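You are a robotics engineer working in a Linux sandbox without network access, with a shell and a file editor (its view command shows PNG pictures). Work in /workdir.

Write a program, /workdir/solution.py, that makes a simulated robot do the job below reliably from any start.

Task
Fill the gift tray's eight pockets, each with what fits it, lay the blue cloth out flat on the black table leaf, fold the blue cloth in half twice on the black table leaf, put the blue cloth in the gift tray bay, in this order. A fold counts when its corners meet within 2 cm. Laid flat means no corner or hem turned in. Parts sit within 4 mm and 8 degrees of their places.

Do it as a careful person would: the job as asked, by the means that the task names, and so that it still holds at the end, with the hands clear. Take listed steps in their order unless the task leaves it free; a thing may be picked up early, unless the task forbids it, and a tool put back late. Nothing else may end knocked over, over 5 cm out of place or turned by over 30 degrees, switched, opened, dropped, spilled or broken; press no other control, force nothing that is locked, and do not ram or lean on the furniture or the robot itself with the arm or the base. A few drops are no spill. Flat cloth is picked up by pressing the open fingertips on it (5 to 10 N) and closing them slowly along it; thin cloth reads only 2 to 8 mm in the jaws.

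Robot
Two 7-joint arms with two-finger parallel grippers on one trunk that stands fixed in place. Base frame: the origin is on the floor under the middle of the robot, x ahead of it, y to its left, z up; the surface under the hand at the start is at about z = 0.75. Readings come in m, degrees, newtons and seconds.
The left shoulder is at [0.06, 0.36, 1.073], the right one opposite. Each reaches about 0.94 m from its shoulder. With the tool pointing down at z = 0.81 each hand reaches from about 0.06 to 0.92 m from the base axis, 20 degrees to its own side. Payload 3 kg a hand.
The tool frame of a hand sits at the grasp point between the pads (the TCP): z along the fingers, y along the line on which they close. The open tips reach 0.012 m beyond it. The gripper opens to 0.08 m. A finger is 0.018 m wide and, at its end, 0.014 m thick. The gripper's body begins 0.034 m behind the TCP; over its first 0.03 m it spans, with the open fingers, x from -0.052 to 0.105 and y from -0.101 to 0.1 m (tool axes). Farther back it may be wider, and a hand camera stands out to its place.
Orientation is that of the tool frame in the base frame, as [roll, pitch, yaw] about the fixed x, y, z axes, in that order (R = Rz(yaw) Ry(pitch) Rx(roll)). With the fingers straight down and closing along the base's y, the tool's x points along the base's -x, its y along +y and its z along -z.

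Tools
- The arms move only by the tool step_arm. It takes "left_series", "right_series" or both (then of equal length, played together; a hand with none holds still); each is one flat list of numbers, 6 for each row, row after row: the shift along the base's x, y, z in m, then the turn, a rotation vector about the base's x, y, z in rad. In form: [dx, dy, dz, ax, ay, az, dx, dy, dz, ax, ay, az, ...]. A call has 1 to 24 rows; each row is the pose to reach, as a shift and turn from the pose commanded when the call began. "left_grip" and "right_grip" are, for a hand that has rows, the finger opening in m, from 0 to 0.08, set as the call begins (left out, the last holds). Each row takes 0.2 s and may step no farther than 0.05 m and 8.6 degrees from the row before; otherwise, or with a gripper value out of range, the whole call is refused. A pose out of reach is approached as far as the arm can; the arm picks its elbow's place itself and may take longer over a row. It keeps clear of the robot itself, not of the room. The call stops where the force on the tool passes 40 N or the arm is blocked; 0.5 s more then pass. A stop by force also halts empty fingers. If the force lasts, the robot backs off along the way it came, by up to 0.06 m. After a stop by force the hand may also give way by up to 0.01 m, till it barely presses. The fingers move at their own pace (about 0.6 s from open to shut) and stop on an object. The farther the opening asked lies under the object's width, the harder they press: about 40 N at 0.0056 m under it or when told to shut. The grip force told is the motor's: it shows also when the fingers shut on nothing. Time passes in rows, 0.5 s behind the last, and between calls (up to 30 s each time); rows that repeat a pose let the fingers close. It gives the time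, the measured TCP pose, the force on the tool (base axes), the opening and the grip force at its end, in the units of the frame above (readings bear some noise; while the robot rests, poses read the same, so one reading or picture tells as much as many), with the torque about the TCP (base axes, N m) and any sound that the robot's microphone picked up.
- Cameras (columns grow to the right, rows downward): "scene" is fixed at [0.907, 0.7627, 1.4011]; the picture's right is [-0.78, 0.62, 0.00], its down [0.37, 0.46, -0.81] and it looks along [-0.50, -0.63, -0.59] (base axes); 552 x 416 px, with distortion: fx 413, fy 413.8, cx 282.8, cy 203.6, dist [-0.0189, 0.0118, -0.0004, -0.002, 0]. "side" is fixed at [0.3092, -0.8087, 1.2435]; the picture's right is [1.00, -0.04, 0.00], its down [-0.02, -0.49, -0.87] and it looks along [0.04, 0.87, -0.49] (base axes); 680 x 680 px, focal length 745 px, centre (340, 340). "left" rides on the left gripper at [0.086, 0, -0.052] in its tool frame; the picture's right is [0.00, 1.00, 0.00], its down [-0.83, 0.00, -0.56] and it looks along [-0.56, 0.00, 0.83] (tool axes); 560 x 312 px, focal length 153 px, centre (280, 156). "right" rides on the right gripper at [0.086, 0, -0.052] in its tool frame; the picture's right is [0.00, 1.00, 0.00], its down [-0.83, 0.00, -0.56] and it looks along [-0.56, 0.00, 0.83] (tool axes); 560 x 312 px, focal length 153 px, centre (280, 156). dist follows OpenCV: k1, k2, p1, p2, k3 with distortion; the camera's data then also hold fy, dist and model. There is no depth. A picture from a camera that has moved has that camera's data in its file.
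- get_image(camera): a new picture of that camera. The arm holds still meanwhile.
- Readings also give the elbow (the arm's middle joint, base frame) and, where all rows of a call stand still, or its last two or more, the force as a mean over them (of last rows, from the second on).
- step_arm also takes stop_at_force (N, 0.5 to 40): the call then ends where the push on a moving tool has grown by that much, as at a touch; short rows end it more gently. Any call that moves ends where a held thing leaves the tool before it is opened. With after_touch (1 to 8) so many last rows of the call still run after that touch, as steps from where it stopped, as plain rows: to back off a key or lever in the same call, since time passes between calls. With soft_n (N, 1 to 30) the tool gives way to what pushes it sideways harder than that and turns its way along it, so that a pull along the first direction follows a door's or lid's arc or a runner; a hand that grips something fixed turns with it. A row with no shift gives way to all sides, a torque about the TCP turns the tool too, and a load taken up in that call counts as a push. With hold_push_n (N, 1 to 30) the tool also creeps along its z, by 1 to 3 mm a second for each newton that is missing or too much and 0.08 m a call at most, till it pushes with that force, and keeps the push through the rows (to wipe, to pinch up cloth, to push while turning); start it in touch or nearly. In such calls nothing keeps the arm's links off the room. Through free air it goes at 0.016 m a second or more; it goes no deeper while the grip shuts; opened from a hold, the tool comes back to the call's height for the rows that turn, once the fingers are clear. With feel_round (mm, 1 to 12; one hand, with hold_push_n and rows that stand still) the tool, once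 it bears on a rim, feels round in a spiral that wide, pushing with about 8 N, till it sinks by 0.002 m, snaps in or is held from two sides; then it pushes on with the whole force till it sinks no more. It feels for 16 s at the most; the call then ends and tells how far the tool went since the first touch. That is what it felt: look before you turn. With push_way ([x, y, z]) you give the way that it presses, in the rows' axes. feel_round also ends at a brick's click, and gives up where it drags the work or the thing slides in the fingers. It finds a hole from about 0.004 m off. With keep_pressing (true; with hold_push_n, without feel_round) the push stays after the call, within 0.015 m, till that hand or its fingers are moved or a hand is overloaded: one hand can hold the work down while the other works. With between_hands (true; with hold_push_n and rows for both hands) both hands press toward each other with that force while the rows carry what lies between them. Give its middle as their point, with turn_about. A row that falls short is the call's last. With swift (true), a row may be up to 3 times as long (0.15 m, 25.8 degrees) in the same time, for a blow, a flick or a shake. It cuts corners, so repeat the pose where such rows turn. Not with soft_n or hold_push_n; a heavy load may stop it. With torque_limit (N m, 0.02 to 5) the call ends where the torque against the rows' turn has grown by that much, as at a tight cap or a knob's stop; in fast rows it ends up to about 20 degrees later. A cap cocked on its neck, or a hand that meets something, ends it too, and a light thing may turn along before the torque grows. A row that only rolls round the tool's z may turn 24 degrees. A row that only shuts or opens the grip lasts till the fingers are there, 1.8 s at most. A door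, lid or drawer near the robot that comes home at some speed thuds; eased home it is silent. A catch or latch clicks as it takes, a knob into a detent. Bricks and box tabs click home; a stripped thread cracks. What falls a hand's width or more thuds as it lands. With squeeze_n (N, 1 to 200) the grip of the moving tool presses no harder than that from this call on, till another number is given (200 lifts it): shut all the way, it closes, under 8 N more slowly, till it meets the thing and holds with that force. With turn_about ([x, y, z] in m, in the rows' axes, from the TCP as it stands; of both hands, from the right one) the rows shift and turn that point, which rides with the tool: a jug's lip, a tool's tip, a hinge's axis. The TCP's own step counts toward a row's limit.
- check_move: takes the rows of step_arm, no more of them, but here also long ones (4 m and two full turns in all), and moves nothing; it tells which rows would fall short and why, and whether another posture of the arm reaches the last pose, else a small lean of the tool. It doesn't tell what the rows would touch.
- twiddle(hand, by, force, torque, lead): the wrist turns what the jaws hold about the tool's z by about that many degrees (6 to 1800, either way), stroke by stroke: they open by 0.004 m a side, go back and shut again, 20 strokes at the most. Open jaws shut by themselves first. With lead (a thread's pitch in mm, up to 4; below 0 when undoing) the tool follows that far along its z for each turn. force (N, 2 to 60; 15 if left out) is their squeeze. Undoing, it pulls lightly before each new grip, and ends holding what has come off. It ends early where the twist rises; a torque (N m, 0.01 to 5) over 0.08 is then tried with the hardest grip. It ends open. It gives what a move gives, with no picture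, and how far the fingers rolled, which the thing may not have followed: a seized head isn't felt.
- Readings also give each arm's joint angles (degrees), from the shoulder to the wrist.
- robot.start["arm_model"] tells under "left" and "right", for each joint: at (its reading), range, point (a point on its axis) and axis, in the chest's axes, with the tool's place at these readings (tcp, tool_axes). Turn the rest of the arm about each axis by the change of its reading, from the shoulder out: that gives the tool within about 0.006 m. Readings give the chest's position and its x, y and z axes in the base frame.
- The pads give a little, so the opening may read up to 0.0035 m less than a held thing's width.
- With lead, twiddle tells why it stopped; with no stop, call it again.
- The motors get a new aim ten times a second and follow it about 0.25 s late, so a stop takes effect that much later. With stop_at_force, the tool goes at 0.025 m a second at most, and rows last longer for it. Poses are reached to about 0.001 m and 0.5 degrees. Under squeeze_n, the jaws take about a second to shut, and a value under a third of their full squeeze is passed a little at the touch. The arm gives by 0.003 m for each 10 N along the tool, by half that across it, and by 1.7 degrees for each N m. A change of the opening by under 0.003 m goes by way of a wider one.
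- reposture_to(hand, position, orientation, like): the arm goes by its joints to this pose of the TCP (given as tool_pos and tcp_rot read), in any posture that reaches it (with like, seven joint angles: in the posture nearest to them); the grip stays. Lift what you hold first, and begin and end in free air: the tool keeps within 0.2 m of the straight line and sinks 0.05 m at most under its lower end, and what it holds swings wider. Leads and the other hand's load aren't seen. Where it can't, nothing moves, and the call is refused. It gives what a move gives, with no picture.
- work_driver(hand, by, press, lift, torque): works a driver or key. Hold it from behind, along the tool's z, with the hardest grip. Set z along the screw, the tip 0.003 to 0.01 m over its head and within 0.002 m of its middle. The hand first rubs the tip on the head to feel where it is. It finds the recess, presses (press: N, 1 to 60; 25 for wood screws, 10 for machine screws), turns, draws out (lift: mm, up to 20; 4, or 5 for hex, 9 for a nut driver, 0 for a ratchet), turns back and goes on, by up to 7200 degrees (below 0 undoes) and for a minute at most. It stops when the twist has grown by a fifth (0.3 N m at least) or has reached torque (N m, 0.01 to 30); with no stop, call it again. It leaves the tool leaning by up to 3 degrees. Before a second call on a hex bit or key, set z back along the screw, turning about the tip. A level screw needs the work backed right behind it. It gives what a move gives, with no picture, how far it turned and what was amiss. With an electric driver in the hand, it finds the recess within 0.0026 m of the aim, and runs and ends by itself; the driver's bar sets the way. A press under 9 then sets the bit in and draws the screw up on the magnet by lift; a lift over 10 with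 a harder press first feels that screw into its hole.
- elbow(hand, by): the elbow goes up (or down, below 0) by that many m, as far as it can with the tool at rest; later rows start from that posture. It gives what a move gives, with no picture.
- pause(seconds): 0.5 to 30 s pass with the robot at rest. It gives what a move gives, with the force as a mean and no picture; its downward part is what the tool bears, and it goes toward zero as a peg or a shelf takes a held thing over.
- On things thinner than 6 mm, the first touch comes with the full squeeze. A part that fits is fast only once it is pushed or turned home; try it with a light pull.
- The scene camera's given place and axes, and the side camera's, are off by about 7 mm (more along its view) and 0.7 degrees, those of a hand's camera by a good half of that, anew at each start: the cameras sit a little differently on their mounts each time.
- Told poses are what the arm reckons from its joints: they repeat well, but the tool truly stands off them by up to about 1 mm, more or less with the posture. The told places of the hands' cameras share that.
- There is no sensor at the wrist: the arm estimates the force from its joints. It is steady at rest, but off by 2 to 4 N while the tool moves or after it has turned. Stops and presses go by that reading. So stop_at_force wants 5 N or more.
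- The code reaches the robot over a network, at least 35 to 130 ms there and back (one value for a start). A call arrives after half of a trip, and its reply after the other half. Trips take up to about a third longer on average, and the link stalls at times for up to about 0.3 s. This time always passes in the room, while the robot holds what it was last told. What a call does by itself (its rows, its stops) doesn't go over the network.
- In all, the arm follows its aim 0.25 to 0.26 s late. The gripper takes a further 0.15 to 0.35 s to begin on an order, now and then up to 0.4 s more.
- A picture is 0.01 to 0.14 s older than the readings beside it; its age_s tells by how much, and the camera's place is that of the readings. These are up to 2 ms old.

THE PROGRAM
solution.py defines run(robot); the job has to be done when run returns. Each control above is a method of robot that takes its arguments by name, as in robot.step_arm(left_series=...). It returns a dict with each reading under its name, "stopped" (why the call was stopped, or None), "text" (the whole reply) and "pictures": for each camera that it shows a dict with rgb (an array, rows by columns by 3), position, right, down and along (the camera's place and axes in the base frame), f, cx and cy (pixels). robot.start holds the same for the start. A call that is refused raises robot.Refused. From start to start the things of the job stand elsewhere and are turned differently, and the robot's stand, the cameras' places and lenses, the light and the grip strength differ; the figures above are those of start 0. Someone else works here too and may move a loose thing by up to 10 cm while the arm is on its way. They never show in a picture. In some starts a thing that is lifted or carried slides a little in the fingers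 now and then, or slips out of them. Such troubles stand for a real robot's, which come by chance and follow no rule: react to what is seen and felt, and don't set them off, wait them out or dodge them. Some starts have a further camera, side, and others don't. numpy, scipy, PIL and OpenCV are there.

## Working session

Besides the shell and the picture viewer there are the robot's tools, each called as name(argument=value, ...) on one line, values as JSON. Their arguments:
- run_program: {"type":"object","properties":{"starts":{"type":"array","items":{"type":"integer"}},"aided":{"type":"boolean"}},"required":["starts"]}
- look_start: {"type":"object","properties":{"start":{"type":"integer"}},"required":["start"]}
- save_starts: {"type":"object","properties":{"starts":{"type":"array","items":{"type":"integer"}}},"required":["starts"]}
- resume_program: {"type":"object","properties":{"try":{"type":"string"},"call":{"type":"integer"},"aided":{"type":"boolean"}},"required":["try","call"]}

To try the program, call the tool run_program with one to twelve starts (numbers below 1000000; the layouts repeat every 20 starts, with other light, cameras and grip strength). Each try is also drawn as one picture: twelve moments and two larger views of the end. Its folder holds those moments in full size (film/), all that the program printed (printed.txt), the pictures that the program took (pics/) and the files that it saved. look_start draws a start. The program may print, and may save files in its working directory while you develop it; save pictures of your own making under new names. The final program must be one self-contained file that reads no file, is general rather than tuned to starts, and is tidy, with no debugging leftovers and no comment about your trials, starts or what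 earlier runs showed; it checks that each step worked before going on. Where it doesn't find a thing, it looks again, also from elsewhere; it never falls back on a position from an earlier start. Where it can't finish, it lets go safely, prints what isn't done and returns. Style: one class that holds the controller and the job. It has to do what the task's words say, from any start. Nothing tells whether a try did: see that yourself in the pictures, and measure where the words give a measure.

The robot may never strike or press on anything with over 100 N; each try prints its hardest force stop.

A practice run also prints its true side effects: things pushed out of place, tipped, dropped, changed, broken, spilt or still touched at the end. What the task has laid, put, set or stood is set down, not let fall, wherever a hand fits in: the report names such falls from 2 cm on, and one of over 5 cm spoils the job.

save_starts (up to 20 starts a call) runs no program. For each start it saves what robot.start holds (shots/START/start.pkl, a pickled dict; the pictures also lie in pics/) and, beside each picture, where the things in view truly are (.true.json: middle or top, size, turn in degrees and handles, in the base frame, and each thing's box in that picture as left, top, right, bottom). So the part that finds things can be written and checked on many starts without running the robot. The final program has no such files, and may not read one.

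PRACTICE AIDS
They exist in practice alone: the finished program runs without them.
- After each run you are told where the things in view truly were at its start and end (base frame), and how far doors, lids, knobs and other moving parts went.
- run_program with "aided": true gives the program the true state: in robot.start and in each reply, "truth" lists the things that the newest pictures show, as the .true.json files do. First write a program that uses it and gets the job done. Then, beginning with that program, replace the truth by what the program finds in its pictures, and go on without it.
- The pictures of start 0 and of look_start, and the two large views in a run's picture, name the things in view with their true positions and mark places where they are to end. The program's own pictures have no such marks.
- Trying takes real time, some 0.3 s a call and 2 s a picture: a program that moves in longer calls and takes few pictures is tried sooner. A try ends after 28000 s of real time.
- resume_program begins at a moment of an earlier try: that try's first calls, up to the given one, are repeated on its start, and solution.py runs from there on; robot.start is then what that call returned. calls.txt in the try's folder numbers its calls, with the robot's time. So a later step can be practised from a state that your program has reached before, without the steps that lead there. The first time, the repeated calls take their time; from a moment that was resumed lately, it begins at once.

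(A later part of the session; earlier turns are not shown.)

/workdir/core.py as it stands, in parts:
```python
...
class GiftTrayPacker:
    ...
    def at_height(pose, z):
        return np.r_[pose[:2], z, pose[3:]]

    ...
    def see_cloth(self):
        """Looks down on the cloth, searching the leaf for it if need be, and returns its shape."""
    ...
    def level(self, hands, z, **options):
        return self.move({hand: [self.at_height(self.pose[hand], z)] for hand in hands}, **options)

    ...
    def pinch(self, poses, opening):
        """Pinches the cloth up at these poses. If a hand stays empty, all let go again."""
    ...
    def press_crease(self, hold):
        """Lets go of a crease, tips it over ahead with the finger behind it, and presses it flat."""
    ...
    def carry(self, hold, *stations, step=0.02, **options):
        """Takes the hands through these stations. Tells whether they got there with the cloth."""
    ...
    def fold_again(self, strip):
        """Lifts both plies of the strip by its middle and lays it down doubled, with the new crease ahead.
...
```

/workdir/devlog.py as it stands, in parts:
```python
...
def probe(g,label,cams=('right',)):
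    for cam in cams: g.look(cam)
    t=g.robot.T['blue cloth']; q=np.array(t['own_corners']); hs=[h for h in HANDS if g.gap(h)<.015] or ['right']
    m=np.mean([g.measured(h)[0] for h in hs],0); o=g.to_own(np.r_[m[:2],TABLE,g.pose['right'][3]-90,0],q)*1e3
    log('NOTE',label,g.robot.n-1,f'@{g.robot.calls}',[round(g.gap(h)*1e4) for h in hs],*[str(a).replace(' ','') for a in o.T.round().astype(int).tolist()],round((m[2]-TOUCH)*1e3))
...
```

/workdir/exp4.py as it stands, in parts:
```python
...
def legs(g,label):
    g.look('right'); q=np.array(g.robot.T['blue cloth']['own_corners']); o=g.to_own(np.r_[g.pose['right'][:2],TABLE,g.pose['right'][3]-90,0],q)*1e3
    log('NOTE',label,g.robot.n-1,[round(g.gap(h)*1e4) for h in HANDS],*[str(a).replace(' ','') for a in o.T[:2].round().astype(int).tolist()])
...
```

```bash
cd /workdir && cat exp3.py | head -30; cat notes.py fs.py; cat tmp/sol_cyc.py sol_cyc.py sol_full.py 2>/dev/null; python3 notes.py 102 200
```

```text
from devlog import *
def pop():
    L=open('/workdir/tmp/queue.txt').read().strip().split('\n'); open('/workdir/tmp/queue.txt','w').write('\n'.join(L[1:])+'\n'); return L[0]
def begin(robot,run):
    g=resume(robot,run); g.choose_spot(); return g
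def pinch2(g,poses,op,f=7,s1=7.5,s2=30,f2=4):
    assert g.press(poses,op,f)
    g.stay(poses,rest=1,hold_push_n=f,grip=0,squeeze_n=s1); a=[g.gap(h) for h in poses]
    g.stay(poses,rest=1,hold_push_n=f2,grip=0,squeeze_n=s2); log('NOTE gaps',a)
    return True
def fold2(g,op=.062,inset=.06,span=.102,off=0,stretch=0,side=False,pre=None,how=pinch2,**k):
    strip=g.see_cloth()
    corners=g.corners(strip,-45); bearing=g.bearing(corners[0]-corners[3])+90
    middle=corners[::3].mean(0)+inset*g.heading(bearing)+off*g.heading(bearing-90)
    hold=Record(hands=HANDS,span=span,lean=-16,hang=.1,low=.008,station=np.r_[middle,TOUCH,bearing])
    for ins,o in pre or ():
        R=['right']; pinch2(g,{'right':np.r_[middle+(ins-inset)*g.heading(bearing),TOUCH,bearing,0]},o); probe(g,'pre')
        g.let_go(R); probe(g,'rel')
    g.pinch=lambda p,o,t:how(g,p,o,**k)
    g.take_crease(hold,op,TWO_PLIES); probe(g,'pinched')
    x,y,z,b=hold.station
    g.lift(hold); g.carry(hold,(x,y,TOUCH+.15,b),rest=4); probe(g,'hang')
    if side: g.robot.get_image(camera='side')
    g.land(hold); probe(g,'landed'); g.let_go(HANDS); hold.span=.24; g.carry(hold,g.at_height(hold.station,TRAVEL))
    return g.see_cloth()
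def see(g,label=''):
    c=g.see_cloth(); diag(g,c); return c
def diag(g,c):
    q=c.Q*1e3; k=g.corners(c,0)*1e3
    log('NOTE diag',*[round(np.linalg.norm(a[i]-a[i+2])) for a in(q,k) for i in(0,1)])
import sys,glob,re
for d in sorted(glob.glob('runs/*'))[-int(sys.argv[1]):]:
    print('==',d[5:])
    for l in open(d+'/log.txt'):
        if l.startswith(('SEE','NOTE')): print('  '+re.sub(r'\b0\.','.',re.sub(r'^(NOTE|SEE) ','',l.strip()))[:int(sys.argv[2]) if len(sys.argv)>2 else 150])
import sys,glob,re
for d in sorted(glob.glob(f'runs/{sys.argv[1]}*')):
    out=[]; pre=''
    for l in open(d+'/log.txt'):
        if not l.startswith(('SEE','NOTE')): continue
        l=l.strip()
        if 'NOTE hem' in l: pre+='D'; continue
        if 'NOTE quarter' in l: pre+='q'; continue
        if 'NOTE no ' in l and pre: pre+='('+l[8]+l.split()[3]+')'; continue
        if 'NOTE iron' in l: pre+='i'; continue
        if re.match('NOTE (fold_|take_folded|held|up25|landed)',l) and len(sys.argv)<3 or re.match('NOTE (fold_|take_folded|held)',l): continue
        l=re.sub(r'^(NOTE|SEE) ','',l); l=re.sub(r' [0-3-]:\d\.\d','',l); w=l.split()
        if w[1]=='?' and 'MAX' not in l and ' t ' not in l and pre: pre+=w[4].lstrip('0'); continue
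        if w[1]=='FLAT': pre=re.sub(r'F\[.{7}\]$','F',pre)+'F'+w[-1]; continue
        if pre: out.append('\n  '+pre); pre=''
        if w[1]=='STRIP': l=f'{w[0]}{w[2]} '+' '.join(w[8:12])
        elif w[0] in('pinched','regrip','up25','landed'): l=f'{w[0][:3]}{w[1]} '+w[-4]
        elif w[0]=='ridge': l='r'+w[1]
        elif w[0]=='hang': l='hang'+w[-2]
        elif w[0]=='variant': l='v'+w[1]
        elif w[0]=='bay': l=re.sub(r' +',' ',' '.join(w[:-1])).replace('.','')
        elif w[1] in('SQUARE','?'): l=f'{w[0]}{w[2]} {w[1][0]}{w[5]} {w[7]} '+re.sub(r' z \[.*\]','',' '.join(w[8:]))
        if w[0]=='bay' and not out: continue
        out.append(l[:130])
    print('==',d[5:],' | '.join(out),pre)
import sys; sys.path.insert(0,'/workdir')
from devlog import *
def run(robot):
    t=time.time(); g=instrument(watch(make(robot,CQ))); g.variants='ABC'
    lf=g.choose_hem
    def ch(*a):
        if time.time()-t>2400: raise RuntimeError('time')
        return lf(*a)
    g.choose_hem=ch
    pc=g.pack_cloth
    def cycles():
        while True:
            pc()
            if time.time()-t>2150: return
            sq=g.is_square; g.is_square=lambda c:False; g.settle_in_bay(bare[0]); g.is_square=sq; g.cloth_at=g.spot
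            g.choose_spot=lambda:None
    sb=g.settle_in_bay; bare=[]
    def s(b): bare.append(b); return sb(bare[0])
    g.pack_cloth,g.settle_in_bay=cycles,s
    try: g.run()
    except Exception: log('NOTE',traceback.format_exc().replace('\n',' ')[-400:]); print('EXC')
    print(len(g.packed),round(time.time()-t),g.robot.calls)
import sys; sys.path.insert(0,'/workdir')
from devlog import *
import os
def run(robot):
    t=time.time(); g=instrument(watch(make(robot,CQ))); core.ROUNDS=10
    g.variant=os.urandom(1)[0]%2
    lf=g.lay_flat; n=[0]
    def once():
        n[0]+=1; g.variant=1-g.variant
        if n[0]>3: raise RuntimeError('refold')
        return lf()
    g.lay_flat=once
    fo=g.fold
    def twice():
        c=fo()
        return fo() if n[0]<2 and time.time()-t<1000 else c
    g.fold=twice
    try: g.run()
    except Exception: log('NOTE',traceback.format_exc().replace('\n',' ')[-400:]); print('EXC')
    print(len(g.packed),round(time.time()-t),g.robot.calls)
== 045_start27
  packed 6 363 540
  123 ? @365 .33 .33 [130,221] .72 z52 [106,98,171,108] 2:.3 3:2.3 -:3.6
  var A
  hem 3 2
  no take_hem @375 [.0401, .0796]
  125 ? @377 .38 .38 [172,216] .64 z49 [144,59,182,198] 2:.1 3:.1 0:.0
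  var B
  hem 0 3
  no pinch @391 [.0401, .0398]
  held .135 [.0017, .002] @402
  128 ? @417 .81 .8 [221,251] .9 z20 [213,245,222,178] 2:.0 3:.1 1:.0
  var C
  hem 2 1
  no take_hem @428 [.0796, .0799]
  130 ? @430 .88 .87 [237,249] .92 z21 [231,241,221,203] 0:3.0 1:.0 2:.1 3:.0
  var A
  hem 3 2
  held .174 [.0017, .0017] @446
  132 ? @461 .91 .91 [246,249] .92 z20 [236,242,236,214] 1:.0 2:.1 3:1.9 0:.7
  var B
  hem 1 0
  held .206 [.0017, .0014] @475
  134 ? @490 .59 .58 [241,244] .62 z18 [217,235,240,182] 3:1.9 1:.9 2:.0
  var C
  hem 2 1
  held .177 [.0017, .0017] @505
  136 ? @521 .84 .83 [246,246] .86 z18 [200,198,240,237] 0:.1 -:2.6 2:2.1 3:2.4
  var A
  hem 0 3
  no take_hem @532 [.0799, .0799]
  138 ? @534 .81 .81 [239,248] .85 z20 [189,199,236,235] 3:2.1 0:.0 -:2.5 2:3.1
== 045_start31
  packed 8 285 406
  79 ? @290 .35 .34 [153,192] .73 z47 [105,97,211,106] 2:.0 3:.0 0:.0 -:1.6
  var A
  hem 3 2
  held .136 [.0018, .0025] @307
  82 ? @324 .81 .8 [234,244] .88 z22 [244,191,230,225] 1:.2 3:.3 0:.0
  var B
  hem 1 0
  held .189 [.0023, .0021] @340
  84 ? @355 .95 .94 [246,247] .96 z13 [234,242,242,235] 3:.0 0:1.5 1:.2 2:.6
  var C
  hem 3 2
  held .19 [.002, .0021] @372
  86 ? @387 .89 .89 [246,249] .91 z18 [244,192,237,241] 1:1.4 -:.0 3:.8 0:.8
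  var A
  hem 1 0
  held .191 [.0068, .002] @403
  88 ? @418 .89 .88 [227,251] .96 z9 [240,195,245,199] 3:.5 -:.0 -:.0 2:1.2
  var B
  hem - 3
  held .165 [.0078, .0022] @434
  90 ? @449 .86 .85 [233,250] .92 z21 [205,226,245,227] 2:1.1 3:.7 1:2.5
  var C
  hem 3 2
  held .184 [.0021, .002] @461
  92 ? @476 .85 .84 [220,250] .96 z16 [242,194,228,190] 1:.5 -:.0 -:.1 0:2.9
  var A
  hem - 1
  held .16 [.002, .0021] @492
  94 ? @507 .88 .86 [224,252] .95 z13 [243,194,243,189] 0:2.2 1:.3 -:.5 -:.0
== 045_start44
  packed 6 423 610
  124 ? @425 .3 .3 [155,185] .65 z53 [118,64,109,128] 2:.9 -:3.6 0:.0 -:3.5
  var A
  hem 2 0
  no take_hem @436 [.065, .08]
  126 ? @438 .32 .32 [153,201] .64 z49 [130,68,113,144] 0:.0 -:4.9 2:.0
  var B
  hem 2 0
  no pinch @458 [.04, .04]
  held .154 [.0017, .002] @468
  129 ? @483 .47 .45 [173,323] .51 z23 [231,219,221,234] 2:.3 3:.0
  var C
  hem 3 2
  held .159 [.0029, .0023] @500
  131 ? @515 .46 .45 [172,320] .51 z25 [231,213,217,236] 2:.5 3:.0
  var A
  hem 3 2
  held .161 [.0084, .0023] @531
  133 ? @546 .59 .59 [213,231] .75 z27 [145,153,213,187] -:1.4 2:.3 -:.5 0:.0
  var B
  hem 0 -
  held .156 [.002, .0017] @563
  135 ? @578 .92 .92 [243,250] .95 z15 [224,237,221,202] 2:1.2 -:3.2 0:1.9 1:.3
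  var C
  hem 2 1
  held .184 [.002, .0017] @592
  137 ? @608 .86 .85 [234,247] .92 z23 [229,228,216,241] 0:1.4 1:.0 2:1.6 3:.1
  var A
  hem 0 3
  held .182 [.002, .0017] @624
  139 ? @640 .9 .88 [243,246] .92 z19 [231,241,244,226] 2:.4 3:.2 0:1.2 1:.0
== 045_start49
  packed 8 242 340
  67 ? @246 .25 .25 [124,181] .7 z52 [103,52,102,99] 2:4.8 -:3.9 0:.0 -:3.4
  var C
  hem 0 -
  held .122 [.0086, .0013] @260
  70 ? @277 .54 .53 [232,235] .6 z25 [232,215,132,236] -:1.8 -:1.7 1:.0
  var A
  hem - 1
  held .184 [.002, .0017] @293
  72 ? @308 .95 .93 [247,248] .95 z20 [245,235,233,239] 0:.2 1:.3 2:.9 3:.9
  var B
  hem 0 3
  held .189 [.002, .0092] @324
  74 ? @339 .92 .91 [247,250] .92 z24 [242,245,214,226] 2:.2 -:4.6 0:.4 1:.5
  var C
  hem 2 1
  held .187 [.002, .0017] @353
  76 ? @368 .88 .87 [247,249] .89 z26 [244,231,191,243] 0:.7 1:.3 -:1.7 3:1.0
  var A
  hem 1 0
  held .168 [.0017, .002] @382
  78 ? @397 .87 .88 [231,254] .94 z24 [233,230,238,205] 3:.6 -:.3 -:3.6 2:1.5
  var B
  hem - 3
  held .168 [.0023, .002] @414
  80 ? @429 .84 .82 [226,233] .97 z18 [194,197,227,204] 2:.6 3:.7 -:2.2 -:.0
  var C
  hem 2 -
  held .166 [.002, .0023] @445
  82 ? @461 .8 .81 [224,246] .91 z23 [236,179,224,195] -:.5 -:.4 2:1.4 3:.5
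== 045_start57
  packed 8 242 344
  65 ? @244 .35 .35 [161,213] .64 z55 [105,107,191,106] 2:.0 3:.0 0:.0 -:3.2
  var C
  hem 3 2
  held .129 [.0019, .0021] @260
  68 ? @277 .58 .57 [211,228] .75 z29 [168,199,209,223] 1:.1 3:1.0 0:.0
  var A
  hem 1 0
  no pinch @297 [.0399, .0401]
  held .112 [.0027, .0017] @307
  71 ? @323 .65 .64 [191,244] .86 z33 [163,236,189,187] 3:1.0 -:.0 1:.8 2:1.4
  var B
  hem - 3
  held .161 [.0019, .0021] @340
  73 ? @355 .96 .95 [250,251] .94 z12 [243,240,229,233] 2:1.2 3:.3 0:1.4 1:2.1
  var C
  hem 3 2
  held .183 [.0021, .0021] @368
  no carry @374 [.0021, .0021] stopped in row 12 (left hand): the arm was blocked (arm near the robot's body);
  75 ? @388 .64 .63 [170,325] .72 z27 [145,183,200,152] 2:2.6 0:1.7
  var A
  hem 2 -
  no take_hem @399 [.0401, .08]
  77 ? @402 .65 .64 [169,326] .72 z27 [148,179,185,167] 0:.0 2:2.8
  var B
  hem 0 -
  held .193 [.0021, .0019] @418
  79 ? @433 .63 .62 [227,260] .66 z22 [220,226,107,229] 2:1.9 0:2.5 1:.2
  var C
  hem 2 1
  held .162 [.0021, .0019] @452
  81 ? @467 .88 .88 [240,247] .92 z24 [236,219,238,237] 0:1.2 1:1.5 2:2.6 3:1.2
== 045_start66
  packed 8 252 346
  72 ? @256 .31 .32 [148,191] .7 z56 [119,53,157,101] -:.3 3:.0 0:.0
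  var A
  hem 3 -
  held .112 [.0019, .0026] @265
  no carry @272 [.0019, .0024]
  74 ? @286 .37 .36 [115,293] .66 z30 [193,73,92,180] -:3.7 -:3.9 0:1.2 -:3.4 -:4.8
  var B
  hem 0 -
  held .22 [.0024, .0026] @300
  76 ? @315 .3 .28 [110,309] .51 z26 [210,106,130,191] 2:1.9 -:3.7 0:2.2
  var C
  hem 1 0
  held .146 [.0019, .0027] @331
  no carry @332 [.0019, .0029]
  78 ? @346 .32 .31 [116,305] .55 z24 [171,165,121,177] -:2.9 -:.7
  var A
  hem - 0
  no take_hem @356 [.0301, .0798]
  80 ? @358 .33 .31 [118,305] .54 z23 [170,166,119,180] -:3.1 -:.8
  var B
  hem 2 -
  no take_hem @369 [.0301, .0798]
  82 ? @372 .34 .32 [121,310] .53 z25 [173,167,120,184] -:3.3 -:1.6
  var C
  hem - 0
  no pinch @385 [.04, .0397]
  no pinch @392 [.04, .0398]
  no take_hem @395 [.04, .0798]
  86 ? @397 .33 .32 [123,303] .53 z25 [171,165,115,183] -:3.3 -:1.2
  var A
  hem - 0
  no pinch @410 [.0403, .04]
  held .133 [.0022, .003] @420
  89 ? @436 .37 .36 [162,278] .5 z31 [200,160,96,197] -:1.7 -:4.3 2:2.9 3:.2
== 046_start32
  0 FLAT @4 .97 .98 [247,253] .98 z8 [244,236,245,243] 1:.0 2:.9 3:.5 0:.0
  held .193 [.0019, .0019] @9
  1 ? @24 .9 .9 [228,252] .98 z14 [244,211,200,227] 1:.4 -:1.4 -:.2 0:.0
  2 ? @33 .89 .89 [228,254] .97 z11 [245,200,219,222] -:.0 0:.1 1:.1 -:.9
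  3 FLAT @41 .98 .99 [249,253] .99 z15 [244,240,230,240] 3:2.3 0:.0 1:.0 2:2.1
  held .194 [.0019, .0019] @46
  4 FLAT @61 .98 .99 [250,253] .98 z16 [245,240,234,234] 3:1.9 0:.3 1:.5 2:1.7
  5 FLAT @70 .97 .98 [245,255] .98 z16 [246,234,232,234] 1:.7 2:2.3 3:2.1 0:.8
  6 FLAT @78 .98 .99 [248,255] .98 z15 [245,239,233,237] 1:.6 2:2.6 3:1.7 0:.4
== 047_start42
  packed 7 382
  97 ? @387 .36 .36 [149,242] .63 z51 [102,156,206,120] 2:.0 3:.1 -:2.7
  hem 3 2
  held .141 [.002, .0024] @405
  99 ? @420 .7 .69 [221,241] .81 z26 [111,210,222,233] -:.1 2:1.2 3:.7 0:.1
  hem 0 3
  held .178 [.002, .0019] @441
  102 ? @456 .88 .87 [232,251] .93 z23 [220,242,209,231] 2:.0 3:1.4 0:.0 1:.6
  iron 9
  105 ? @476 .79 .79 [241,242] .85 z24 [187,242,239,179] -:2.5 1:.6 2:.0 3:.6
  iron -99
  108 ? @493 .91 .9 [244,248] .93 z20 [230,243,242,203] 1:.9 2:.0 3:1.1 0:.0
  iron 2
  111 FLAT @512 .95 .95 [246,248] .97 z12 [235,242,237,234] 0:.0 1:1.6 2:.1 3:1.1
  fold_once
  no pinch @521 [.0364, .036]
  put_back
  112 ? @524 .94 .93 [246,248] .96 z14 [220,244,240,237] 0:.3 1:1.3 2:.0 3:1.0
  113 ? @526 .94 .93 [246,248] .96 z14 [220,244,240,237] 0:.0 1:.8 2:.2 3:1.1
  iron -173
  115 FLAT @536 .97 .96 [248,249] .97 z10 [236,245,240,232] 0:.4 1:1.0 2:.0 3:1.1
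  fold_once
  no carry @543 [.0019, .0019]
  put_back
  116 ? @555 .41 .4 [129,257] .76 z27 [31,193,38,171] -:2.7 -:.0 -:.2 3:1.5
  117 ? @557 .41 .4 [128,257] .76 z27 [31,193,38,171] -:2.7 -:.1 -:.1 3:1.3
  hem - -
  held .182 [.0024, .0024] @570
  119 ? @585 .43 .43 [118,254] .89 z25 [56,182,18,209] -:1.7 -:1.1 2:2.5
  hem - -
  held .183 [.002, .0031] @590
  120 ? @605 .42 .41 [122,244] .86 z29 [52,186,19,202] 0:3.3 -:.7 -:1.4 2:.1
  hem - -
  no pinch @609 [.0399, .0401]
  no pinch @616 [.0399, .0399]
  no pinch @623 [.0399, .0399]
  no take_hem @626 [.0399, .0801]
  put_back
  124 ? @628 .42 .41 [120,246] .87 z29 [52,186,19,202] 0:2.1 -:.9 -:.0 2:.1
  hem - -
  held .176 [.0029, .0032] @635
  126 STRIP @652 .44 .44 [118,257] .91 z21 [55,200,17,227] 0:.7 -:1.6 2:.5
  hem 0 2
  held .185 [.002, .0019] @666
  128 ? @681 .44 .44 [115,259] .93 z21 [50,206,17,231] -:.0 2:2.0 0:2.0 -:.4
  hem - -
  held .189 [.0026, .0026] @695
  130 ? @710 .43 .43 [114,258] .9 z25 s [-28,-36,-45,-51] t [-113,-110,127,112] z [25,13,3,2]
  hem - -
  held .187 [.0024, .0027] @715
  131 ? @730 .42 .43 [113,260] .91 z26 s [-27,-25,-51,-55] t [-120,-114,128,113] z [21,4,3,3]
  hem - -
  held .196 [.0026, .0029] @735
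  133 ? @752 .44 .44 [112,265] .92 z26 s [-36,-41,-43,-45] t [-126,-109,130,113] z [17,4,3,3]
  hem 0 2
  held .2 [.0027, .0095] @766
  135 ? @781 .56 .56 [199,250] .7 z27 [33,235,216,237] 3:2.9 0:2.6 -:.8 2:.0
  hem 2 -
  no pinch @793 [.0398, .0398]
  no pinch @800 [.0398, .0398]
  no pinch @807 [.0398, .0398]
  no take_hem @810 [.0398, .0797]
  put_back
  140 ? @812 .57 .56 [205,249] .69 z23 [37,227,216,239] 0:4.0 -:.1 2:1.6 3:1.6
  hem 3 2
  held .145 [.0017, .0019] @827
  142 ? @842 .86 .86 [241,248] .9 z23 [232,199,237,236] 1:1.6 2:2.3 3:.2 0:1.9
  iron -88
  145 ? @859 .83 .82 [243,244] .87 z25 [181,223,239,241] 2:.9 3:.1 0:4.4 1:1.2
  iron 0
  148 ? @878 .7 .7 [235,245] .76 z32 [231,239,100,237] 1:2.2 2:.9 3:.9 0:.8
  hem 0 3
  held .172 [.002, .0019] @893
  150 ? @908 .89 .9 [240,251] .93 z17 [220,231,219,233] 2:.0 3:.5 0:.6 1:5.0
  iron -4
  153 ? @927 .72 .72 [234,246] .78 z28 [229,236,121,228] 0:.5 1:3.0 2:2.4 3:1.3
  hem 0 3
  no pinch @940 [.0401, .0398]
  held .165 [.002, .002] @950
< truncated lines 388-1227 >
...2
  96 ? @468 .4 .39 [126,305] .64 z27 [187,121,114,205] 0:.8 -:3.0 2:.6
  hem - 0
  held .212 [.0024, .002] @474
  97 ? @489 .34 .33 [114,276] .66 z29 [184,93,51,223] -:4.0 2:.9
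  hem 0 2
  held .157 [.0032, .0096] @506
  99 ? @521 .47 .46 [193,248] .6 z22 [167,119,142,236] 2:1.0 -:.0 0:2.0 -:2.8
  hem - 2
  held .135 [.002, .002] @537
  101 ? @553 .81 .8 [222,250] .9 z15 [200,236,143,242] 1:.6 2:.9 -:.6 -:2.8
  102 ? @561 .8 .79 [224,247] .89 z18 [204,233,143,242] -:2.8 1:.3 2:1.0 -:.4
  iron
  103 FLAT @572 .98 .96 [247,250] .97 z8 [240,238,242,240] 0:2.2 1:.9 2:1.0 3:.8
  fold_once
  pinched 105 @580 [20, 20] [-103,106,105,-104] [-125,-120,122,119] [1,1,1,1] -1
  landed 106 @584 [20, 20] [-103,-99,-95,-108] [-124,-119,124,118] [1,1,3,1] 11
  107 STRIP @591 .51 .5 [128,253] .97 z13 s [-60,-59,-56,-63] t [-122,-118,126,120] z [1,1,2,1]
  fold_again
  pinched 109 @600 [28, 96] [96,94,-100,-92] [-58,-56,-52,-58] [1,1,2,1] 1
  landed 110 @604 [28, 32] [-84,-90,-97,-86] [-65,-59,-58,-65] [1,1,2,2] 8
  112 SQUARE @614 .27 .26 [128,132] .97 z20 s [6,0,-8,3] t [-3,3,3,-4] z [1,1,2,2] MAX 15
  take_folded
  regrip 113 @624 [80] [-87,-93,-100,-89] [-66,-61,-61,-66] [1,1,2,2] 0
  landed 114 @627 [68] [-101,-103,-105,-90] [-69,-65,-64,-71] [7,7,12,9] 7
  bay 115 @632 [-7. 10.  8.] MAX 17 top 27 2.95
== 061_start91
  bay 189 @524 [-39. 198.  13.] MAX 211 top 47 1.34
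  191 ? @529 .35 .35 [155,193] .73 z47 [105,97,211,107] 2:1.4 3:.1 0:.0 -:1.4
  hem 2 0
  held .139 [.0022, .0029] @546
  193 ? @561 .47 .46 [148,267] .72 z25 [135,144,77,228] 0:.0 -:3.3 -:.5 2:1.2 3:.0
  hem 0 3
  held .186 [.0022, .002] @576
  195 FLAT @591 .96 .96 [247,252] .97 z10 [238,238,240,240] 2:.0 3:1.0 0:.9 1:.7
  fold_once
  pinched 197 @598 [22, 20] [108,-99,-105,105] [124,117,-125,-120] [1,2,3,1] 0
  landed 198 @602 [22, 20] [-110,-93,-108,-101] [119,118,-120,-125] [1,5,3,5] 10
  199 STRIP @609 .51 .51 [135,251] .93 z21 s [-64,-47,-59,-54] t [120,119,-119,-124] z [1,6,4,3]
  fold_again
  pinched 201 @618 [29, 31] [-93,-91,93,101] [-53,-33,-59,-53] [1,5,3,4] 1
  landed 202 @622 [29, 29] [-92,-79,-85,-104] [-58,-41,-59,-48] [4,12,1,1] 8
  204 SQUARE @631 .28 .28 [135,138] .92 z20 s [-2,9,5,-13] t [-6,11,-8,4] z [4,11,1,1] MAX 26
  take_folded
  regrip 205 @642 [29] [-97,-90,-92,-112] [-54,-34,-55,-42] [1,12,1,1] 0
  landed 206 @645 [24] [-102,-83,-95,-116] [-77,-53,-81,-74] [7,14,5,6] 6
  bay 207 @650 [-8. 17.  9.] MAX 38 top 31 2.47
  bay 208 @657 [-. -7.  9.] MAX 37 top 30 2.6
== 062_start79
  0 FLAT @4 .97 .96 [247,247] .98 z8 [241,239,239,244] 3:.3 0:.1 1:.4 2:2.3
  fold_once
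  pinched 2 @11 [20, 24] [110,105,-105,-105] [-123,122,127,-118] [1,2,1,1] 0
  landed 3 @15 [20, 24] [-103,-103,-102,-108] [-125,119,125,-118] [1,1,1,2] 10
  4 STRIP @22 .51 .5 [127,255] .97 z10 s [-56,-58,-56,-59] t [-126,118,123,-119] z [1,1,1,2]
  up .022 7 .035 5 @29 [0] [-16,-17,-17,-18] [-25,218,223,-19] [1,1,1,1] 14
  6 STRIP @35 .51 .5 [127,253] .98 z9 s [-57,-58,-56,-60] t [-126,118,123,-119] z [1,1,1,1]
  up .028 7 .035 7 @42 [20] [-27,-35,-11,-36] [-219,21,27,-205] [1,1,55,1] 57
  8 STRIP @48 .51 .5 [128,255] .96 z14 s [-53,-61,-50,-62] t [-127,115,123,-113] z [1,1,1,1]
  up .028 4 .035 9 @55 [0] [-16,-24,-12,-23] [-26,217,225,-13] [1,1,1,1] 59
  10 STRIP @61 .51 .5 [128,255] .96 z12 s [-53,-58,-46,-61] t [-127,118,127,-115] z [1,1,1,1]
  up .034 4 .035 11 @68 [20] [-23,-40,-7,-39] [-222,20,23,-200] [1,-1,50,1] 59
  12 STRIP @74 .51 .5 [130,260] .92 z21 s [-48,-62,-48,-62] t [-129,113,120,-107] z [1,-1,2,1]
  up .022 4 .05 13 @81 [0] [-14,-37,-24,-27] [-38,206,214,-17] [1,-1,2,1] 58
  14 STRIP @87 .51 .5 [130,260] .92 z18 s [-50,-62,-48,-62] t [-130,113,122,-108] z [1,-1,2,1]
  up .028 7 .05 15 @94 [20] [-23,-45,-12,-45] [-214,27,34,-181] [1,-5,49,1] 59
  16 ? @100 .51 .5 [134,264] .88 z23 [241,28,220,39] 0:.0 -:.0 1:1.8
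  up .034 7 .05 17 @107 [24] [3,-48,-24,-14] [-31,185,199,-8] [41,-1,0,39] 58
  18 ? @113 .44 .43 [127,250] .85 z23 [229,27,220,45] 3:1.1 -:.1 -:4.0 1:3.1
  up .028 7 .025 19 @120 [0] [71,-22,-1,25] [-208,4,21,-202] [4,-3,-1,1] 58
== 063_start89
  bay 84 @300 [ 10. 263.  17.] MAX 152 top 52 1.4
  86 ? @305 .25 .25 [125,182] .7 z52 [102,52,102,98] -:3.8 0:.0 -:3.3
  hem 2 0
  held .142 [.002, .0056] @329
  90 ? @347 .49 .48 [216,245] .57 z25 [145,225,198,215] 0:.6 -:1.4 2:.1
  hem 2 -
  held .228 [.0022, .0069] @360
  92 ? @375 .33 .33 [117,287] .6 z34 [214,67,59,222] 0:.0 -:2.3 2:3.8 -:2.7
  hem 0 -
  held .217 [.002, .0045] @389
  94 ? @404 .46 .45 [148,329] .58 z22 [205,186,222,172] 2:3.4 0:.6 -:5.0
  hem - 0
  held .135 [.0029, .0022] @418
  no carry @422 [.0, .0022] clock: 768.4 left_tool_pos: [.4517, .1077, 1.0336] left_tcp_rot: [-179.9, .2, 90.0] left_force: [1.5, .2, .8] left_
  96 ? @435 .4 .4 [149,308] .55 z35 [196,109,149,209] -:4.4 -:1.8 2:1.5
  hem - 0
  held .183 [.0029, .0027] @449
  98 ? @465 .7 .7 [196,260] .86 z23 [130,234,160,230] 1:.0 0:4.5 -:3.4 -:2.3 2:.5
  hem 1 2
  held .196 [.002, .0018] @480
  100 ? @495 .69 .69 [237,250] .73 z18 [230,224,102,229] 3:4.6 -:2.4 1:1.1 0:.4
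  hem 0 1
  held .173 [.002, .0021] @510
  102 ? @525 .95 .97 [249,250] .97 z14 [239,241,238,228] 2:.8 1:.2 0:2.4
  103 ? @534 .96 .96 [248,249] .97 z11 [240,236,237,231] 2:.9 1:.5 0:.3
  iron
  104 ? @542 .98 .98 [250,250] .98 z10 [243,239,240,235] 2:.4 1:.5 0:1.4
  105 ? @552 .96 .97 [250,251] .97 z11 [242,236,238,236] 1:.0 0:1.4 2:.3
  iron
  106 ? @560 .96 .97 [250,252] .96 z10 [244,237,236,237] 1:.0 0:1.2 2:.9
  107 ? @567 .97 .97 [250,250] .97 z12 [242,236,237,235] 0:1.5 2:1.2 1:.0
  iron
  108 ? @576 .98 .97 [250,252] .97 z12 [242,236,240,236] 0:.9 2:2.2 1:.2
  hem 0 1
  held .191 [.002, .0021] @599
  111 ? @614 .96 .98 [249,254] .97 z10 [240,238,239,236] 2:.3 1:1.3 0:1.0
== 063_start92
== 063_start93
  bay 74 @253 [ 84. 260.  14.] MAX 236 top 45 1.57
  76 ? @258 .36 .36 [139,240] .67 z45 [96,144,202,74] 2:.0 3:.0 0:2.0
  hem 3 2
  held .136 [.0019, .0022] @273
  78 ? @289 .89 .88 [244,247] .91 z19 [235,212,239,241] 1:.3 2:2.2 3:1.4 0:.0
  79 ? @296 .91 .9 [246,248] .92 z14 [237,228,239,238] 2:2.0 3:1.8 0:.0 1:.4
  iron
  80 FLAT @304 .96 .95 [247,249] .96 z10 [243,237,240,242] 2:1.1 3:1.3 0:.0 1:.7
  fold_once
  pinched 82 @313 [20, 20] [107,-109,-105,106] [126,118,-127,-118] [1,1,1,1] 0
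  landed 83 @317 [20, 20] [-104,-107,-105,-101] [125,117,-126,-121] [1,1,1,1] 12
  84 STRIP @325 .51 .5 [127,252] .97 z14 s [-60,-63,-62,-59] t [127,119,-124,-120] z [1,1,1,1]
  fold_again
  pinched 86 @335 [26, 28] [-106,-94,94,93] [-54,-57,-62,-58] [1,2,1,1] 1
  edge 87 @339 [26, 28] [-119,-98,-87,-93] [-42,-56,-64,-55] [1,2,3,1] 7
  slope 88 @343 [26, 29] [-122,-99,-90,-94] [-36,-54,-62,-56] [1,2,3,2] 7
  run 89 @345 [26, 29] [-122,-99,-91,-94] [-36,-55,-62,-56] [1,2,3,2] 7
  landed 90 @349 [26, 29] [-121,-99,-91,-95] [-36,-54,-60,-51] [1,2,3,2] 7
  92 ? @359 .28 .28 [131,147] .9 z15 s [-19,3,11,7] t [13,-4,-8,0] z [1,2,3,2] MAX 37
  93 ? @361 .28 .28 [131,146] .9 z15 s [-19,3,11,7] t [13,-4,-8,0] z [1,2,3,2] MAX 37
== 063_start94
  bay 84 @319 [-24. 258.  17.] MAX 214 top 60 1.4
  85 ? @321 .37 .39 [176,207] .67 z60 [96,122,201,95] 2:.2 -:3.7 3:.3 0:.0
  hem 3 2
  held .135 [.0015, .0022] @335
  87 ? @351 .88 .87 [245,250] .89 z19 [243,203,233,247] 1:.7 2:1.7 3:.2 0:.1
  88 ? @358 .92 .92 [245,253] .93 z14 [241,228,233,243] 2:2.7 3:.6 0:.0 1:1.7
  iron
  89 FLAT @367 .96 .97 [249,253] .96 z9 [244,235,240,245] 2:.7 3:.5 0:.0 1:1.2
  fold_once
  pinched 91 @374 [22, 22] [106,-105,-106,105] [132,117,-124,-116] [1,1,6,1] 0
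  landed 92 @378 [22, 22] [-103,-107,-107,-102] [130,119,-123,-116] [1,1,8,1] 11
  93 STRIP @385 .51 .51 [129,255] .97 z13 s [-57,-60,-61,-58] t [127,115,-124,-118] z [1,1,8,1]
  fold_again
  pinched 95 @394 [33, 33] [-101,-87,97,97] [-55,-56,-59,-54] [1,1,5,1] 1
  edge 96 @398 [33, 33] [-110,-97,-95,-108] [-50,-54,-60,-49] [1,3,1,1] 6
  slope 97 @402 [33, 33] [-108,-94,-89,-105] [-53,-58,-65,-52] [1,2,1,1] 7
  run 98 @404 [33, 33] [-108,-94,-89,-105] [-52,-57,-64,-51] [1,3,1,1] 8
  landed 99 @408 [33, 33] [-107,-96,-90,-104] [-54,-56,-64,-52] [2,3,1,1] 7
  101 SQUARE @417 .27 .27 [132,135] .95 z22 s [-8,5,9,-5] t [3,1,-8,4] z [2,3,1,1] MAX 20
  take_folded
  regrip 102 @427 [81] [-105,-91,-87,-102] [-55,-58,-65,-54] [2,3,1,1] 1
  landed 103 @430 [89] [-123,-99,-109,-122] [-52,-56,-63,-51] [6,9,5,5] 7
  bay 104 @435 [-2. 10.  7.] MAX 23 top 28 2.72
== 063_start95
  bay 75 @249 [-24. 224.  14.] MAX 212 top 47 1.32
  76 ? @252 .38 .37 [178,188] .7 z47 [103,95,212,105] -:4.6 2:.1 3:.0 0:.0 -:3.7
  hem 3 2
  held .138 [.0014, .002] @260
  77 ? @276 .79 .79 [233,237] .89 z26 [236,190,235,233] 1:.9 2:2.9 3:.2 0:.0
  78 ? @283 .85 .85 [234,245] .92 z21 [242,215,235,232] 2:1.9 3:.5 0:.0 1:1.1
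  iron
  79 ? @293 .91 .91 [244,248] .93 z13 [245,219,235,245] 2:.9 3:2.1 0:.0 1:1.0
  80 ? @301 .92 .91 [244,250] .93 z13 [245,237,235,235] 3:.6 0:.0 1:1.4 2:1.6
  iron
  81 FLAT @311 .98 .97 [249,250] .97 z7 [246,240,243,243] 3:.5 0:.0 1:1.0 2:.0
  fold_once
  pinched 83 @320 [20, 17] [106,105,-107,-107] [-129,119,125,-122] [1,1,1,1] 0
  landed 84 @324 [20, 17] [-105,-100,-103,-106] [-126,119,125,-121] [1,4,3,4] 10
  85 STRIP @331 .52 .51 [127,255] .98 z8 s [-60,-60,-63,-60] t [-127,118,124,-122] z [1,3,3,4]
  fold_again
  pinched 87 @340 [26, 26] [102,-95,-95,94] [-56,-56,-59,-58] [1,2,2,2] 1
  edge 88 @344 [26, 26] [-105,-96,-98,-87] [-48,-58,-60,-62] [1,3,3,1] 7
  slope 89 @348 [26, 26] [-105,-94,-97,-85] [-51,-59,-63,-63] [1,3,3,1] 7
  run 90 @350 [26, 26] [-106,-96,-98,-86] [-50,-58,-61,-62] [1,3,3,1] 7
  landed 91 @354 [26, 26] [-104,-96,-98,-86] [-51,-58,-61,-63] [1,3,3,1] 7
  93 SQUARE @364 .26 .26 [128,134] .96 z17 s [-9,0,-2,10] t [8,0,-3,-5] z [1,3,4,1] MAX 23
  take_folded
  regrip 94 @374 [90] [-100,-91,-93,-79] [-57,-64,-66,-69] [1,2,3,1] 1
  landed 95 @377 [87] [-116,-99,-99,-101] [-55,-63,-65,-65] [6,9,10,5] 7
  bay 96 @382 [-7.  3.  7.] MAX 18 top 22 2.59
== 063_start96
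  bay 79 @298 [ 17. 294.  14.] MAX 196 top 47 1.47
  80 ? @301 .33 .33 [158,193] .67 z47 [106,90,195,114] -:4.6 2:3.0 -:1.5 3:.0 0:.0 -:4.4
  hem 0 -
  no pinch @319 [.0399, .0399]
  held .135 [.0023, .002] @337
  84 ? @353 .74 .75 [236,258] .77 z16 [221,237,106,229] 2:.0 -:2.1 -:.2 1:.0
  hem 2 1
  held .185 [.002, .002] @368
  86 FLAT @383 .98 .98 [251,253] .97 z7 [244,240,243,245] 0:.7 1:1.0 2:.9 3:.0
  fold_once
  pinched 88 @391 [20, 20] [-107,106,109,-106] [-127,-124,121,119] [1,1,1,3] 0
  landed 89 @395 [20, 20] [-106,-101,-102,-111] [-127,-123,121,119] [1,1,2,4] 10
  90 STRIP @402 .5 .51 [129,252] .97 z13 s [-60,-58,-59,-59] t [-124,-121,122,122] z [1,1,3,5]
  fold_again
  pinched 92 @411 [30, 26] [95,93,-105,-95] [-58,-57,-48,-53] [1,1,4,6] 1
  edge 93 @415 [30, 26] [-85,-85,-109,-97] [-69,-67,-48,-59] [5,5,6,8] 7
  slope 94 @419 [30, 26] [-84,-86,-113,-96] [-67,-64,-41,-59] [5,4,5,6] 9
  run 95 @421 [30, 26] [-84,-87,-112,-96] [-68,-65,-40,-58] [5,4,5,7] 8
  landed 96 @425 [30, 26] [-84,-84,-114,-96] [-67,-66,-39,-57] [5,5,7,9] 9
  98 ? @435 .28 .28 [138,146] .88 z17 s [10,10,-20,-2] t [-10,-9,18,0] z [5,5,7,9] MAX 41
  99 ? @437 .28 .28 [138,147] .87 z17 s [10,10,-20,-2] t [-10,-9,18,0] z [5,5,7,9] MAX 41
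== 063_start97
  bay 66 @268 [-28. 278.  16.] MAX 212 top 55 1.44
  67 ? @271 .35 .35 [160,213] .64 z55 [106,106,191,106] 2:.0 3:.0 0:.0 -:3.2
  hem 2 0
  held .164 [.0019, .007] @290
  70 ? @307 .37 .35 [120,299] .61 z32 [170,154,108,159] -:3.2 -:3.0 -:.4 0:2.6
  hem - -
  held .168 [.0019, .0081] @323
  72 ? @339 .58 .57 [207,250] .68 z27 [176,140,237,200] 3:.0 -:2.0 2:1.8
  hem 3 2
  held .179 [.0019, .0019] @355
  74 ? @371 .93 .92 [248,252] .92 z22 [242,243,231,234] 1:.8 2:.2 3:1.8 0:1.2
  75 ? @380 .85 .84 [229,257] .89 z17 [242,227,244,180] 3:1.7 0:.7 1:.5 2:.5
  iron
  76 ? @388 .95 .94 [244,253] .95 z12 [242,234,234,236] 3:.5 0:.9 1:.2 2:.2
  77 FLAT @397 .95 .95 [244,251] .97 z13 [240,241,238,233] 2:.4 3:.8 0:.6 1:.8
  iron
  78 FLAT @408 .96 .96 [245,252] .97 z14 [242,239,241,234] 2:.6 3:.8 0:.9 1:.5
  fold_once
  pinched 80 @416 [19, 19] [107,-105,-108,108] [123,122,-124,-117] [12,2,1,1] 0
  landed 81 @420 [19, 19] [-100,-109,-106,-102] [126,118,-126,-119] [1,7,1,1] 12
  82 STRIP @427 .51 .5 [128,253] .97 z16 s [-56,-60,-59,-58] t [126,119,-124,-119] z [1,7,1,1]
  fold_again
  pinched 84 @437 [27, 30] [-103,-93,94,95] [-49,-54,-59,-54] [1,7,1,1] 1
  edge 85 @441 [30, 30] [-105,-96,-88,-94] [-48,-54,-62,-54] [1,9,5,5] 7
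  slope 86 @445 [30, 30] [-107,-95,-89,-93] [-48,-54,-60,-55] [3,9,5,7] 7
  run 87 @447 [30, 30] [-105,-95,-90,-94] [-50,-55,-62,-57] [1,9,5,6] 7
  landed 88 @451 [30, 30] [-105,-95,-89,-93] [-49,-54,-62,-57] [1,9,4,5] 7
  90 SQUARE @461 .27 .27 [133,133] .95 z14 s [-9,1,7,2] t [6,2,-7,-2] z [1,9,5,5] MAX 21
  take_folded
  regrip 91 @471 [89] [-104,-94,-90,-94] [-49,-53,-61,-56] [1,9,4,5] 0
  no carry @473 [.0448, .0027] clock: 844.2 left_tool_pos: [.3802, .5799, 1.0303] left_tcp_rot: [179.9, -.1, 179.8] left_force: [-2.9, 5.6, 2.3] lef
  bay 92 @485 [  2. 232.   8.] MAX 36 top 25 1.42
  94 SQUARE @490 .25 .25 [127,136] .89 z25 s [6,-19,8,4] t [12,2,-17,2] z [0,16,1,1] MAX 36
  take_folded
  regrip 95 @501 [81] [-78,-99,-83,-77] [35,28,5,25] [0,17,1,1] 1
  landed 96 @504 [84] [-85,-91,-160,-136] [77,63,20,37] [5,15,23,9] 8
  bay 97 @509 [ 1. 20. 12.] MAX 96 top 42 2.75
  bay 98 @516 [-4.  . 10.] MAX 92 top 35 2.74
  bay 99 @523 [-4.  . 10.] MAX 92 top 36 2.83
== 063_start98
  bay 93 @583 [  6. 249.  14.] MAX 211 top 48 1.33
  95 ? @588 .35 .35 [145,212] .71 z48 [91,121,205,74] 2:.0 3:.1 0:1.9 -:3.7
  hem 3 2
  held .135 [.0018, .0021] @604
  97 ? @620 .78 .77 [236,248] .82 z18 [181,211,235,240] 1:3.8 2:.0 3:1.4 0:.0
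  hem 0 3
  held .185 [.0016, .0018] @633
  99 ? @648 .92 .91 [246,247] .94 z19 [198,242,244,242] 2:.0 3:.0 -:.0 1:.4
  100 ? @657 .92 .91 [241,248] .95 z18 [196,241,239,242] -:.0 1:.8 2:.1 3:.2
  iron
  101 FLAT @668 .97 .95 [244,251] .97 z11 [238,239,241,241] 0:.5 1:.7 2:.1 3:.3
  fold_once
  pinched 103 @675 [18, 18] [-102,83,107,-107] [-127,-126,117,119] [1,3,3,2] 0
  landed 104 @679 [18, 18] [-102,-31,-99,-108] [-127,-85,117,118] [1,1,1,3] 11
  105 STRIP @686 .5 .49 [127,253] .97 z14 [80,209,4,244] 0:.6 -:2.6 -:.0 3:.0
  fold_again
  pinched 107 @696 [25, 25] [93,54,-95,-94] [-58,10,-53,-56] [1,2,1,4] 1
  edge 108 @700 [28, 25] [-88,-102,-95,-97] [-64,-31,-58,-57] [1,4,3,4] 8
  slope 109 @704 [28, 25] [-86,-104,-96,-98] [-65,-32,-58,-57] [1,4,3,5] 7
  run 110 @706 [28, 25] [-85,-103,-94,-96] [-66,-33,-59,-58] [1,4,3,5] 8
  landed 111 @710 [28, 25] [-87,-103,-96,-98] [-65,-33,-58,-56] [1,4,3,5] 7
  113 SQUARE @721 .27 .27 [130,138] .93 z22 s [8,-8,0,-2] t [-12,20,-5,-4] z [1,4,3,5] MAX 36
  take_folded
  regrip 114 @731 [76] [-88,-102,-95,-97] [-61,-27,-52,-51] [1,4,3,5] 1
  landed 115 @734 [30] [-103,-110,-102,-99] [-49,-17,-41,-30] [5,9,9,10] 7
  bay 116 @739 [ 8. -6.  8.] MAX 34 top 27 2.45
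== 064_start105Traceback (most recent call last):
  File "/workdir/notes.py", line 4, in <module>
    for l in open(d+'/log.txt'):
             ~~~~^^^^^^^^^^^^^^
FileNotFoundError: [Errno 2] No such file or directory: 'runs/064_start105/log.txt'
```

```bash
cd /workdir && sed -i 's/\[-int(sys.argv\[1\]):\]/[-min(12,int(sys.argv[1])):]/' notes.py && python3 notes.py 1 200 | head -20
```

```text
== 102_start122
  098_start122 f3(g,tent)
  0 STRIP @4 .52 .51 [127,252] .98 z9 s [-58,-61,-62,-59] t [123,122,-123,-122] z [1,4,1,1]
  fold_again
  up0 1 [23, 700] [-120,-120,122,121] [9,6,6,8]
  up0.012 2 [23, 700] [-119,-119,122,120] [9,6,6,8]
  up0.025 3 [23, 700] [-114,-115,118,116] [10,8,8,9]
  up0.025 4 [23, 700] [-113,-114,116,114] [10,8,8,10]
  up0.01 5 [23, 700] [-117,-117,120,118] [10,8,8,10]
  pinched 6 [23, 26] [-111,-110,112,111] [1,-1,-2,1]
  hang 7 @28 [23, 26] [-1,-3,14,7] [-54,-53,-60,-53] [37,41,42,37] 149
  9 SQUARE @42 .26 a163 [129,130] .97 z18 s [-3,-3,10,-4] t [0,-1,-5,5] z [2,4,5,1] MAX 18
```

```bash
cd /workdir && cat ed.py && cat >> exp4.py <<'EOF'
def tent2(g,P,op=.035,ups=(.027,.012),z=.005,wide=.07):
    if not g.pinch({'left':P['left']},op): return False
    g.go('right',g.at_height(P['right'],TOUCH+.012),grip=wide)
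    g.go('left',*[g.at_height(P['left'],TOUCH+u) for u in ups],step=.005,rest=1)
    g.level(['right'],TOUCH+z,step=.004); return g.nip(['right'])
def f4(g,crease=True,**k):
    ld=g.land; H=[]
    def land(h):
        H.append(h); legs(g,'pinched'); x,y,z,b=h.station; g.carry(h,(x,y,TOUCH+.15,b),step=.015,rest=2); probe(g,'hang'); r=ld(h); probe(g,'landed'); return r
    g.take_middle,g.land=lambda P:tent2(g,P,**k),land
    lg=g.let_go
    if crease: g.let_go=lambda hs:g.press_crease(H[0])
    g.fold_again(g.see_cloth()); g.let_go=lg; return g.see_cloth()
EOF
cat > tmp/queue.txt <<'EOF'
098_start122 f4(g)
098_start122 f4(g,ups=(.018,),z=.008)
EOF
```

```text
import glob
def rep(a,b,n=1):
    hits=[f for f in glob.glob('/workdir/src/*.py') if a in open(f).read()]
    assert len(hits)==1,(a,hits); s=open(hits[0]).read(); assert s.count(a)==n,(a,s.count(a)); open(hits[0],'w').write(s.replace(a,b))
def method(name,text):
    import re
    for f in glob.glob('/workdir/src/*.py'):
        s=open(f).read(); m=re.search(r'^(    @staticmethod\n)?    def '+name+r'\(.*?(?=^    (?:def |@|# -)|^def |\Z)',s,re.S|re.M)
        if m:
            open(f,'w').write(s[:m.start()]+(text.strip('\n')+'\n\n' if text else '')+s[m.end():]); return
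    raise KeyError(name)
```

resume_program(try="098_start122", call=445, aided=true)

```text
start 122: the program ran to its end; ended at 881 s after 35 calls; force stops 0; side effects: none; picture: runs/103_start122/film.png
truly, at the start (base frame, m): gift tray middle [0.501, -0.394, 0.758], turned -176.0 degrees; cleaner bottle middle [0.571, 0.392, 0.763], turned 175.0 degrees; mini driver middle [0.433, 0.393, 0.758], turned 110.0 degrees; lens brush middle [0.416, 0.202, 0.759], turned 98.0 degrees; gel pot middle [0.563, 0.184, 0.761], turned 15.0 degrees; pad pot middle [0.623, 0.299, 0.76], turned -106.0 degrees; screw vial middle [0.623, 0.068, 0.763], turned 162.0 degrees; hook box middle [0.526, 0.094, 0.759], turned 95.0 degrees; wax cube middle [0.553, 0.301, 0.761], turned 93.0 degrees; blue cloth middle [0.475, -0.06, 0.765], its own corners [[0.442, 0.041, 0.751], [0.433, -0.061, 0.752], [0.502, -0.201, 0.751], [0.554, -0.002, 0.751]], 36% lying open; black table leaf top [0.518, 0.0, 0.75], turned -90.0 degrees; gift tray bay top [0.504, -0.452, 0.753], turned -176.0 degrees; box near end wall middle [0.746, 0.166, 0.806], turned to 3.0 degrees (shut 0.0, open 90.0); corner tab middle [0.741, 0.119, 0.807], turned to 5.0 degrees (shut 0.0, open 90.0); box near end wall middle [0.745, 0.164, 0.803], turned to 0.0 degrees (shut 0.0, open 90.0); corner tab middle [0.741, 0.117, 0.804], turned to 0.0 degrees (shut 0.0, open 90.0)
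truly, at the end (base frame, m): gift tray middle [0.502, -0.392, 0.758], turned -176.0 degrees; cleaner bottle middle [0.534, -0.315, 0.767], turned -176.0 degrees; mini driver middle [0.542, -0.353, 0.762], turned -177.0 degrees; lens brush middle [0.449, -0.359, 0.763], turned -176.0 degrees; gel pot middle [0.436, -0.317, 0.765], turned -85.0 degrees; pad pot middle [0.471, -0.279, 0.764], turned -113.0 degrees; screw vial middle [0.427, -0.276, 0.767], turned 155.0 degrees; hook box middle [0.558, -0.272, 0.763], turned -177.0 degrees; wax cube middle [0.513, -0.276, 0.765], turned 94.0 degrees; blue cloth middle [0.513, -0.051, 0.753], its own corners [[0.452, -0.107, 0.752], [0.458, -0.11, 0.755], [0.464, -0.114, 0.754], [0.451, -0.103, 0.751]], 27% lying open; black table leaf top [0.518, 0.0, 0.75], turned -90.0 degrees; gift tray bay top [0.506, -0.451, 0.753], turned -176.0 degrees; left temple arm middle [0.75, -0.159, 0.779], turned to -0.0 degrees (shut 85.0, open 0.0); corner tab middle [0.741, 0.119, 0.807], turned to 5.0 degrees (shut 0.0, open 90.0); corner tab middle [0.741, 0.117, 0.804], turned to 0.0 degrees (shut 0.0, open 90.0); box near end wall middle [0.745, 0.164, 0.803], turned to 0.0 degrees (shut 0.0, open 90.0)
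truly, parts that move: box near end wall turns from 0 (shut) to 90 (open) degrees: 3 at the start, 3 to 3 on the way, 3 at the end; corner tab turns from 0 (shut) to 90 (open) degrees: 5 at the start, 0 to 5 on the way, 5 at the end; box near end wall turns from 0 (shut) to 90 (open) degrees: 0 at the start, 0 to 0 on the way, 0 at the end; corner tab turns from 0 (shut) to 90 (open) degrees: 0 at the start, 0 to 0 on the way, 0 at the end; box near end wall turns from 0 (shut) to 90 (open) degrees: 3 at the start, 0 to 3 on the way, 0 at the end; left temple arm turns from 85 (shut) to 0 (open) degrees: -0 at the start, -0 to -0 on the way, -0 at the end; right temple arm turns from 88 (shut) to 0 (open) degrees: 0 at the start, 0 to 0 on the way, 0 at the end
```

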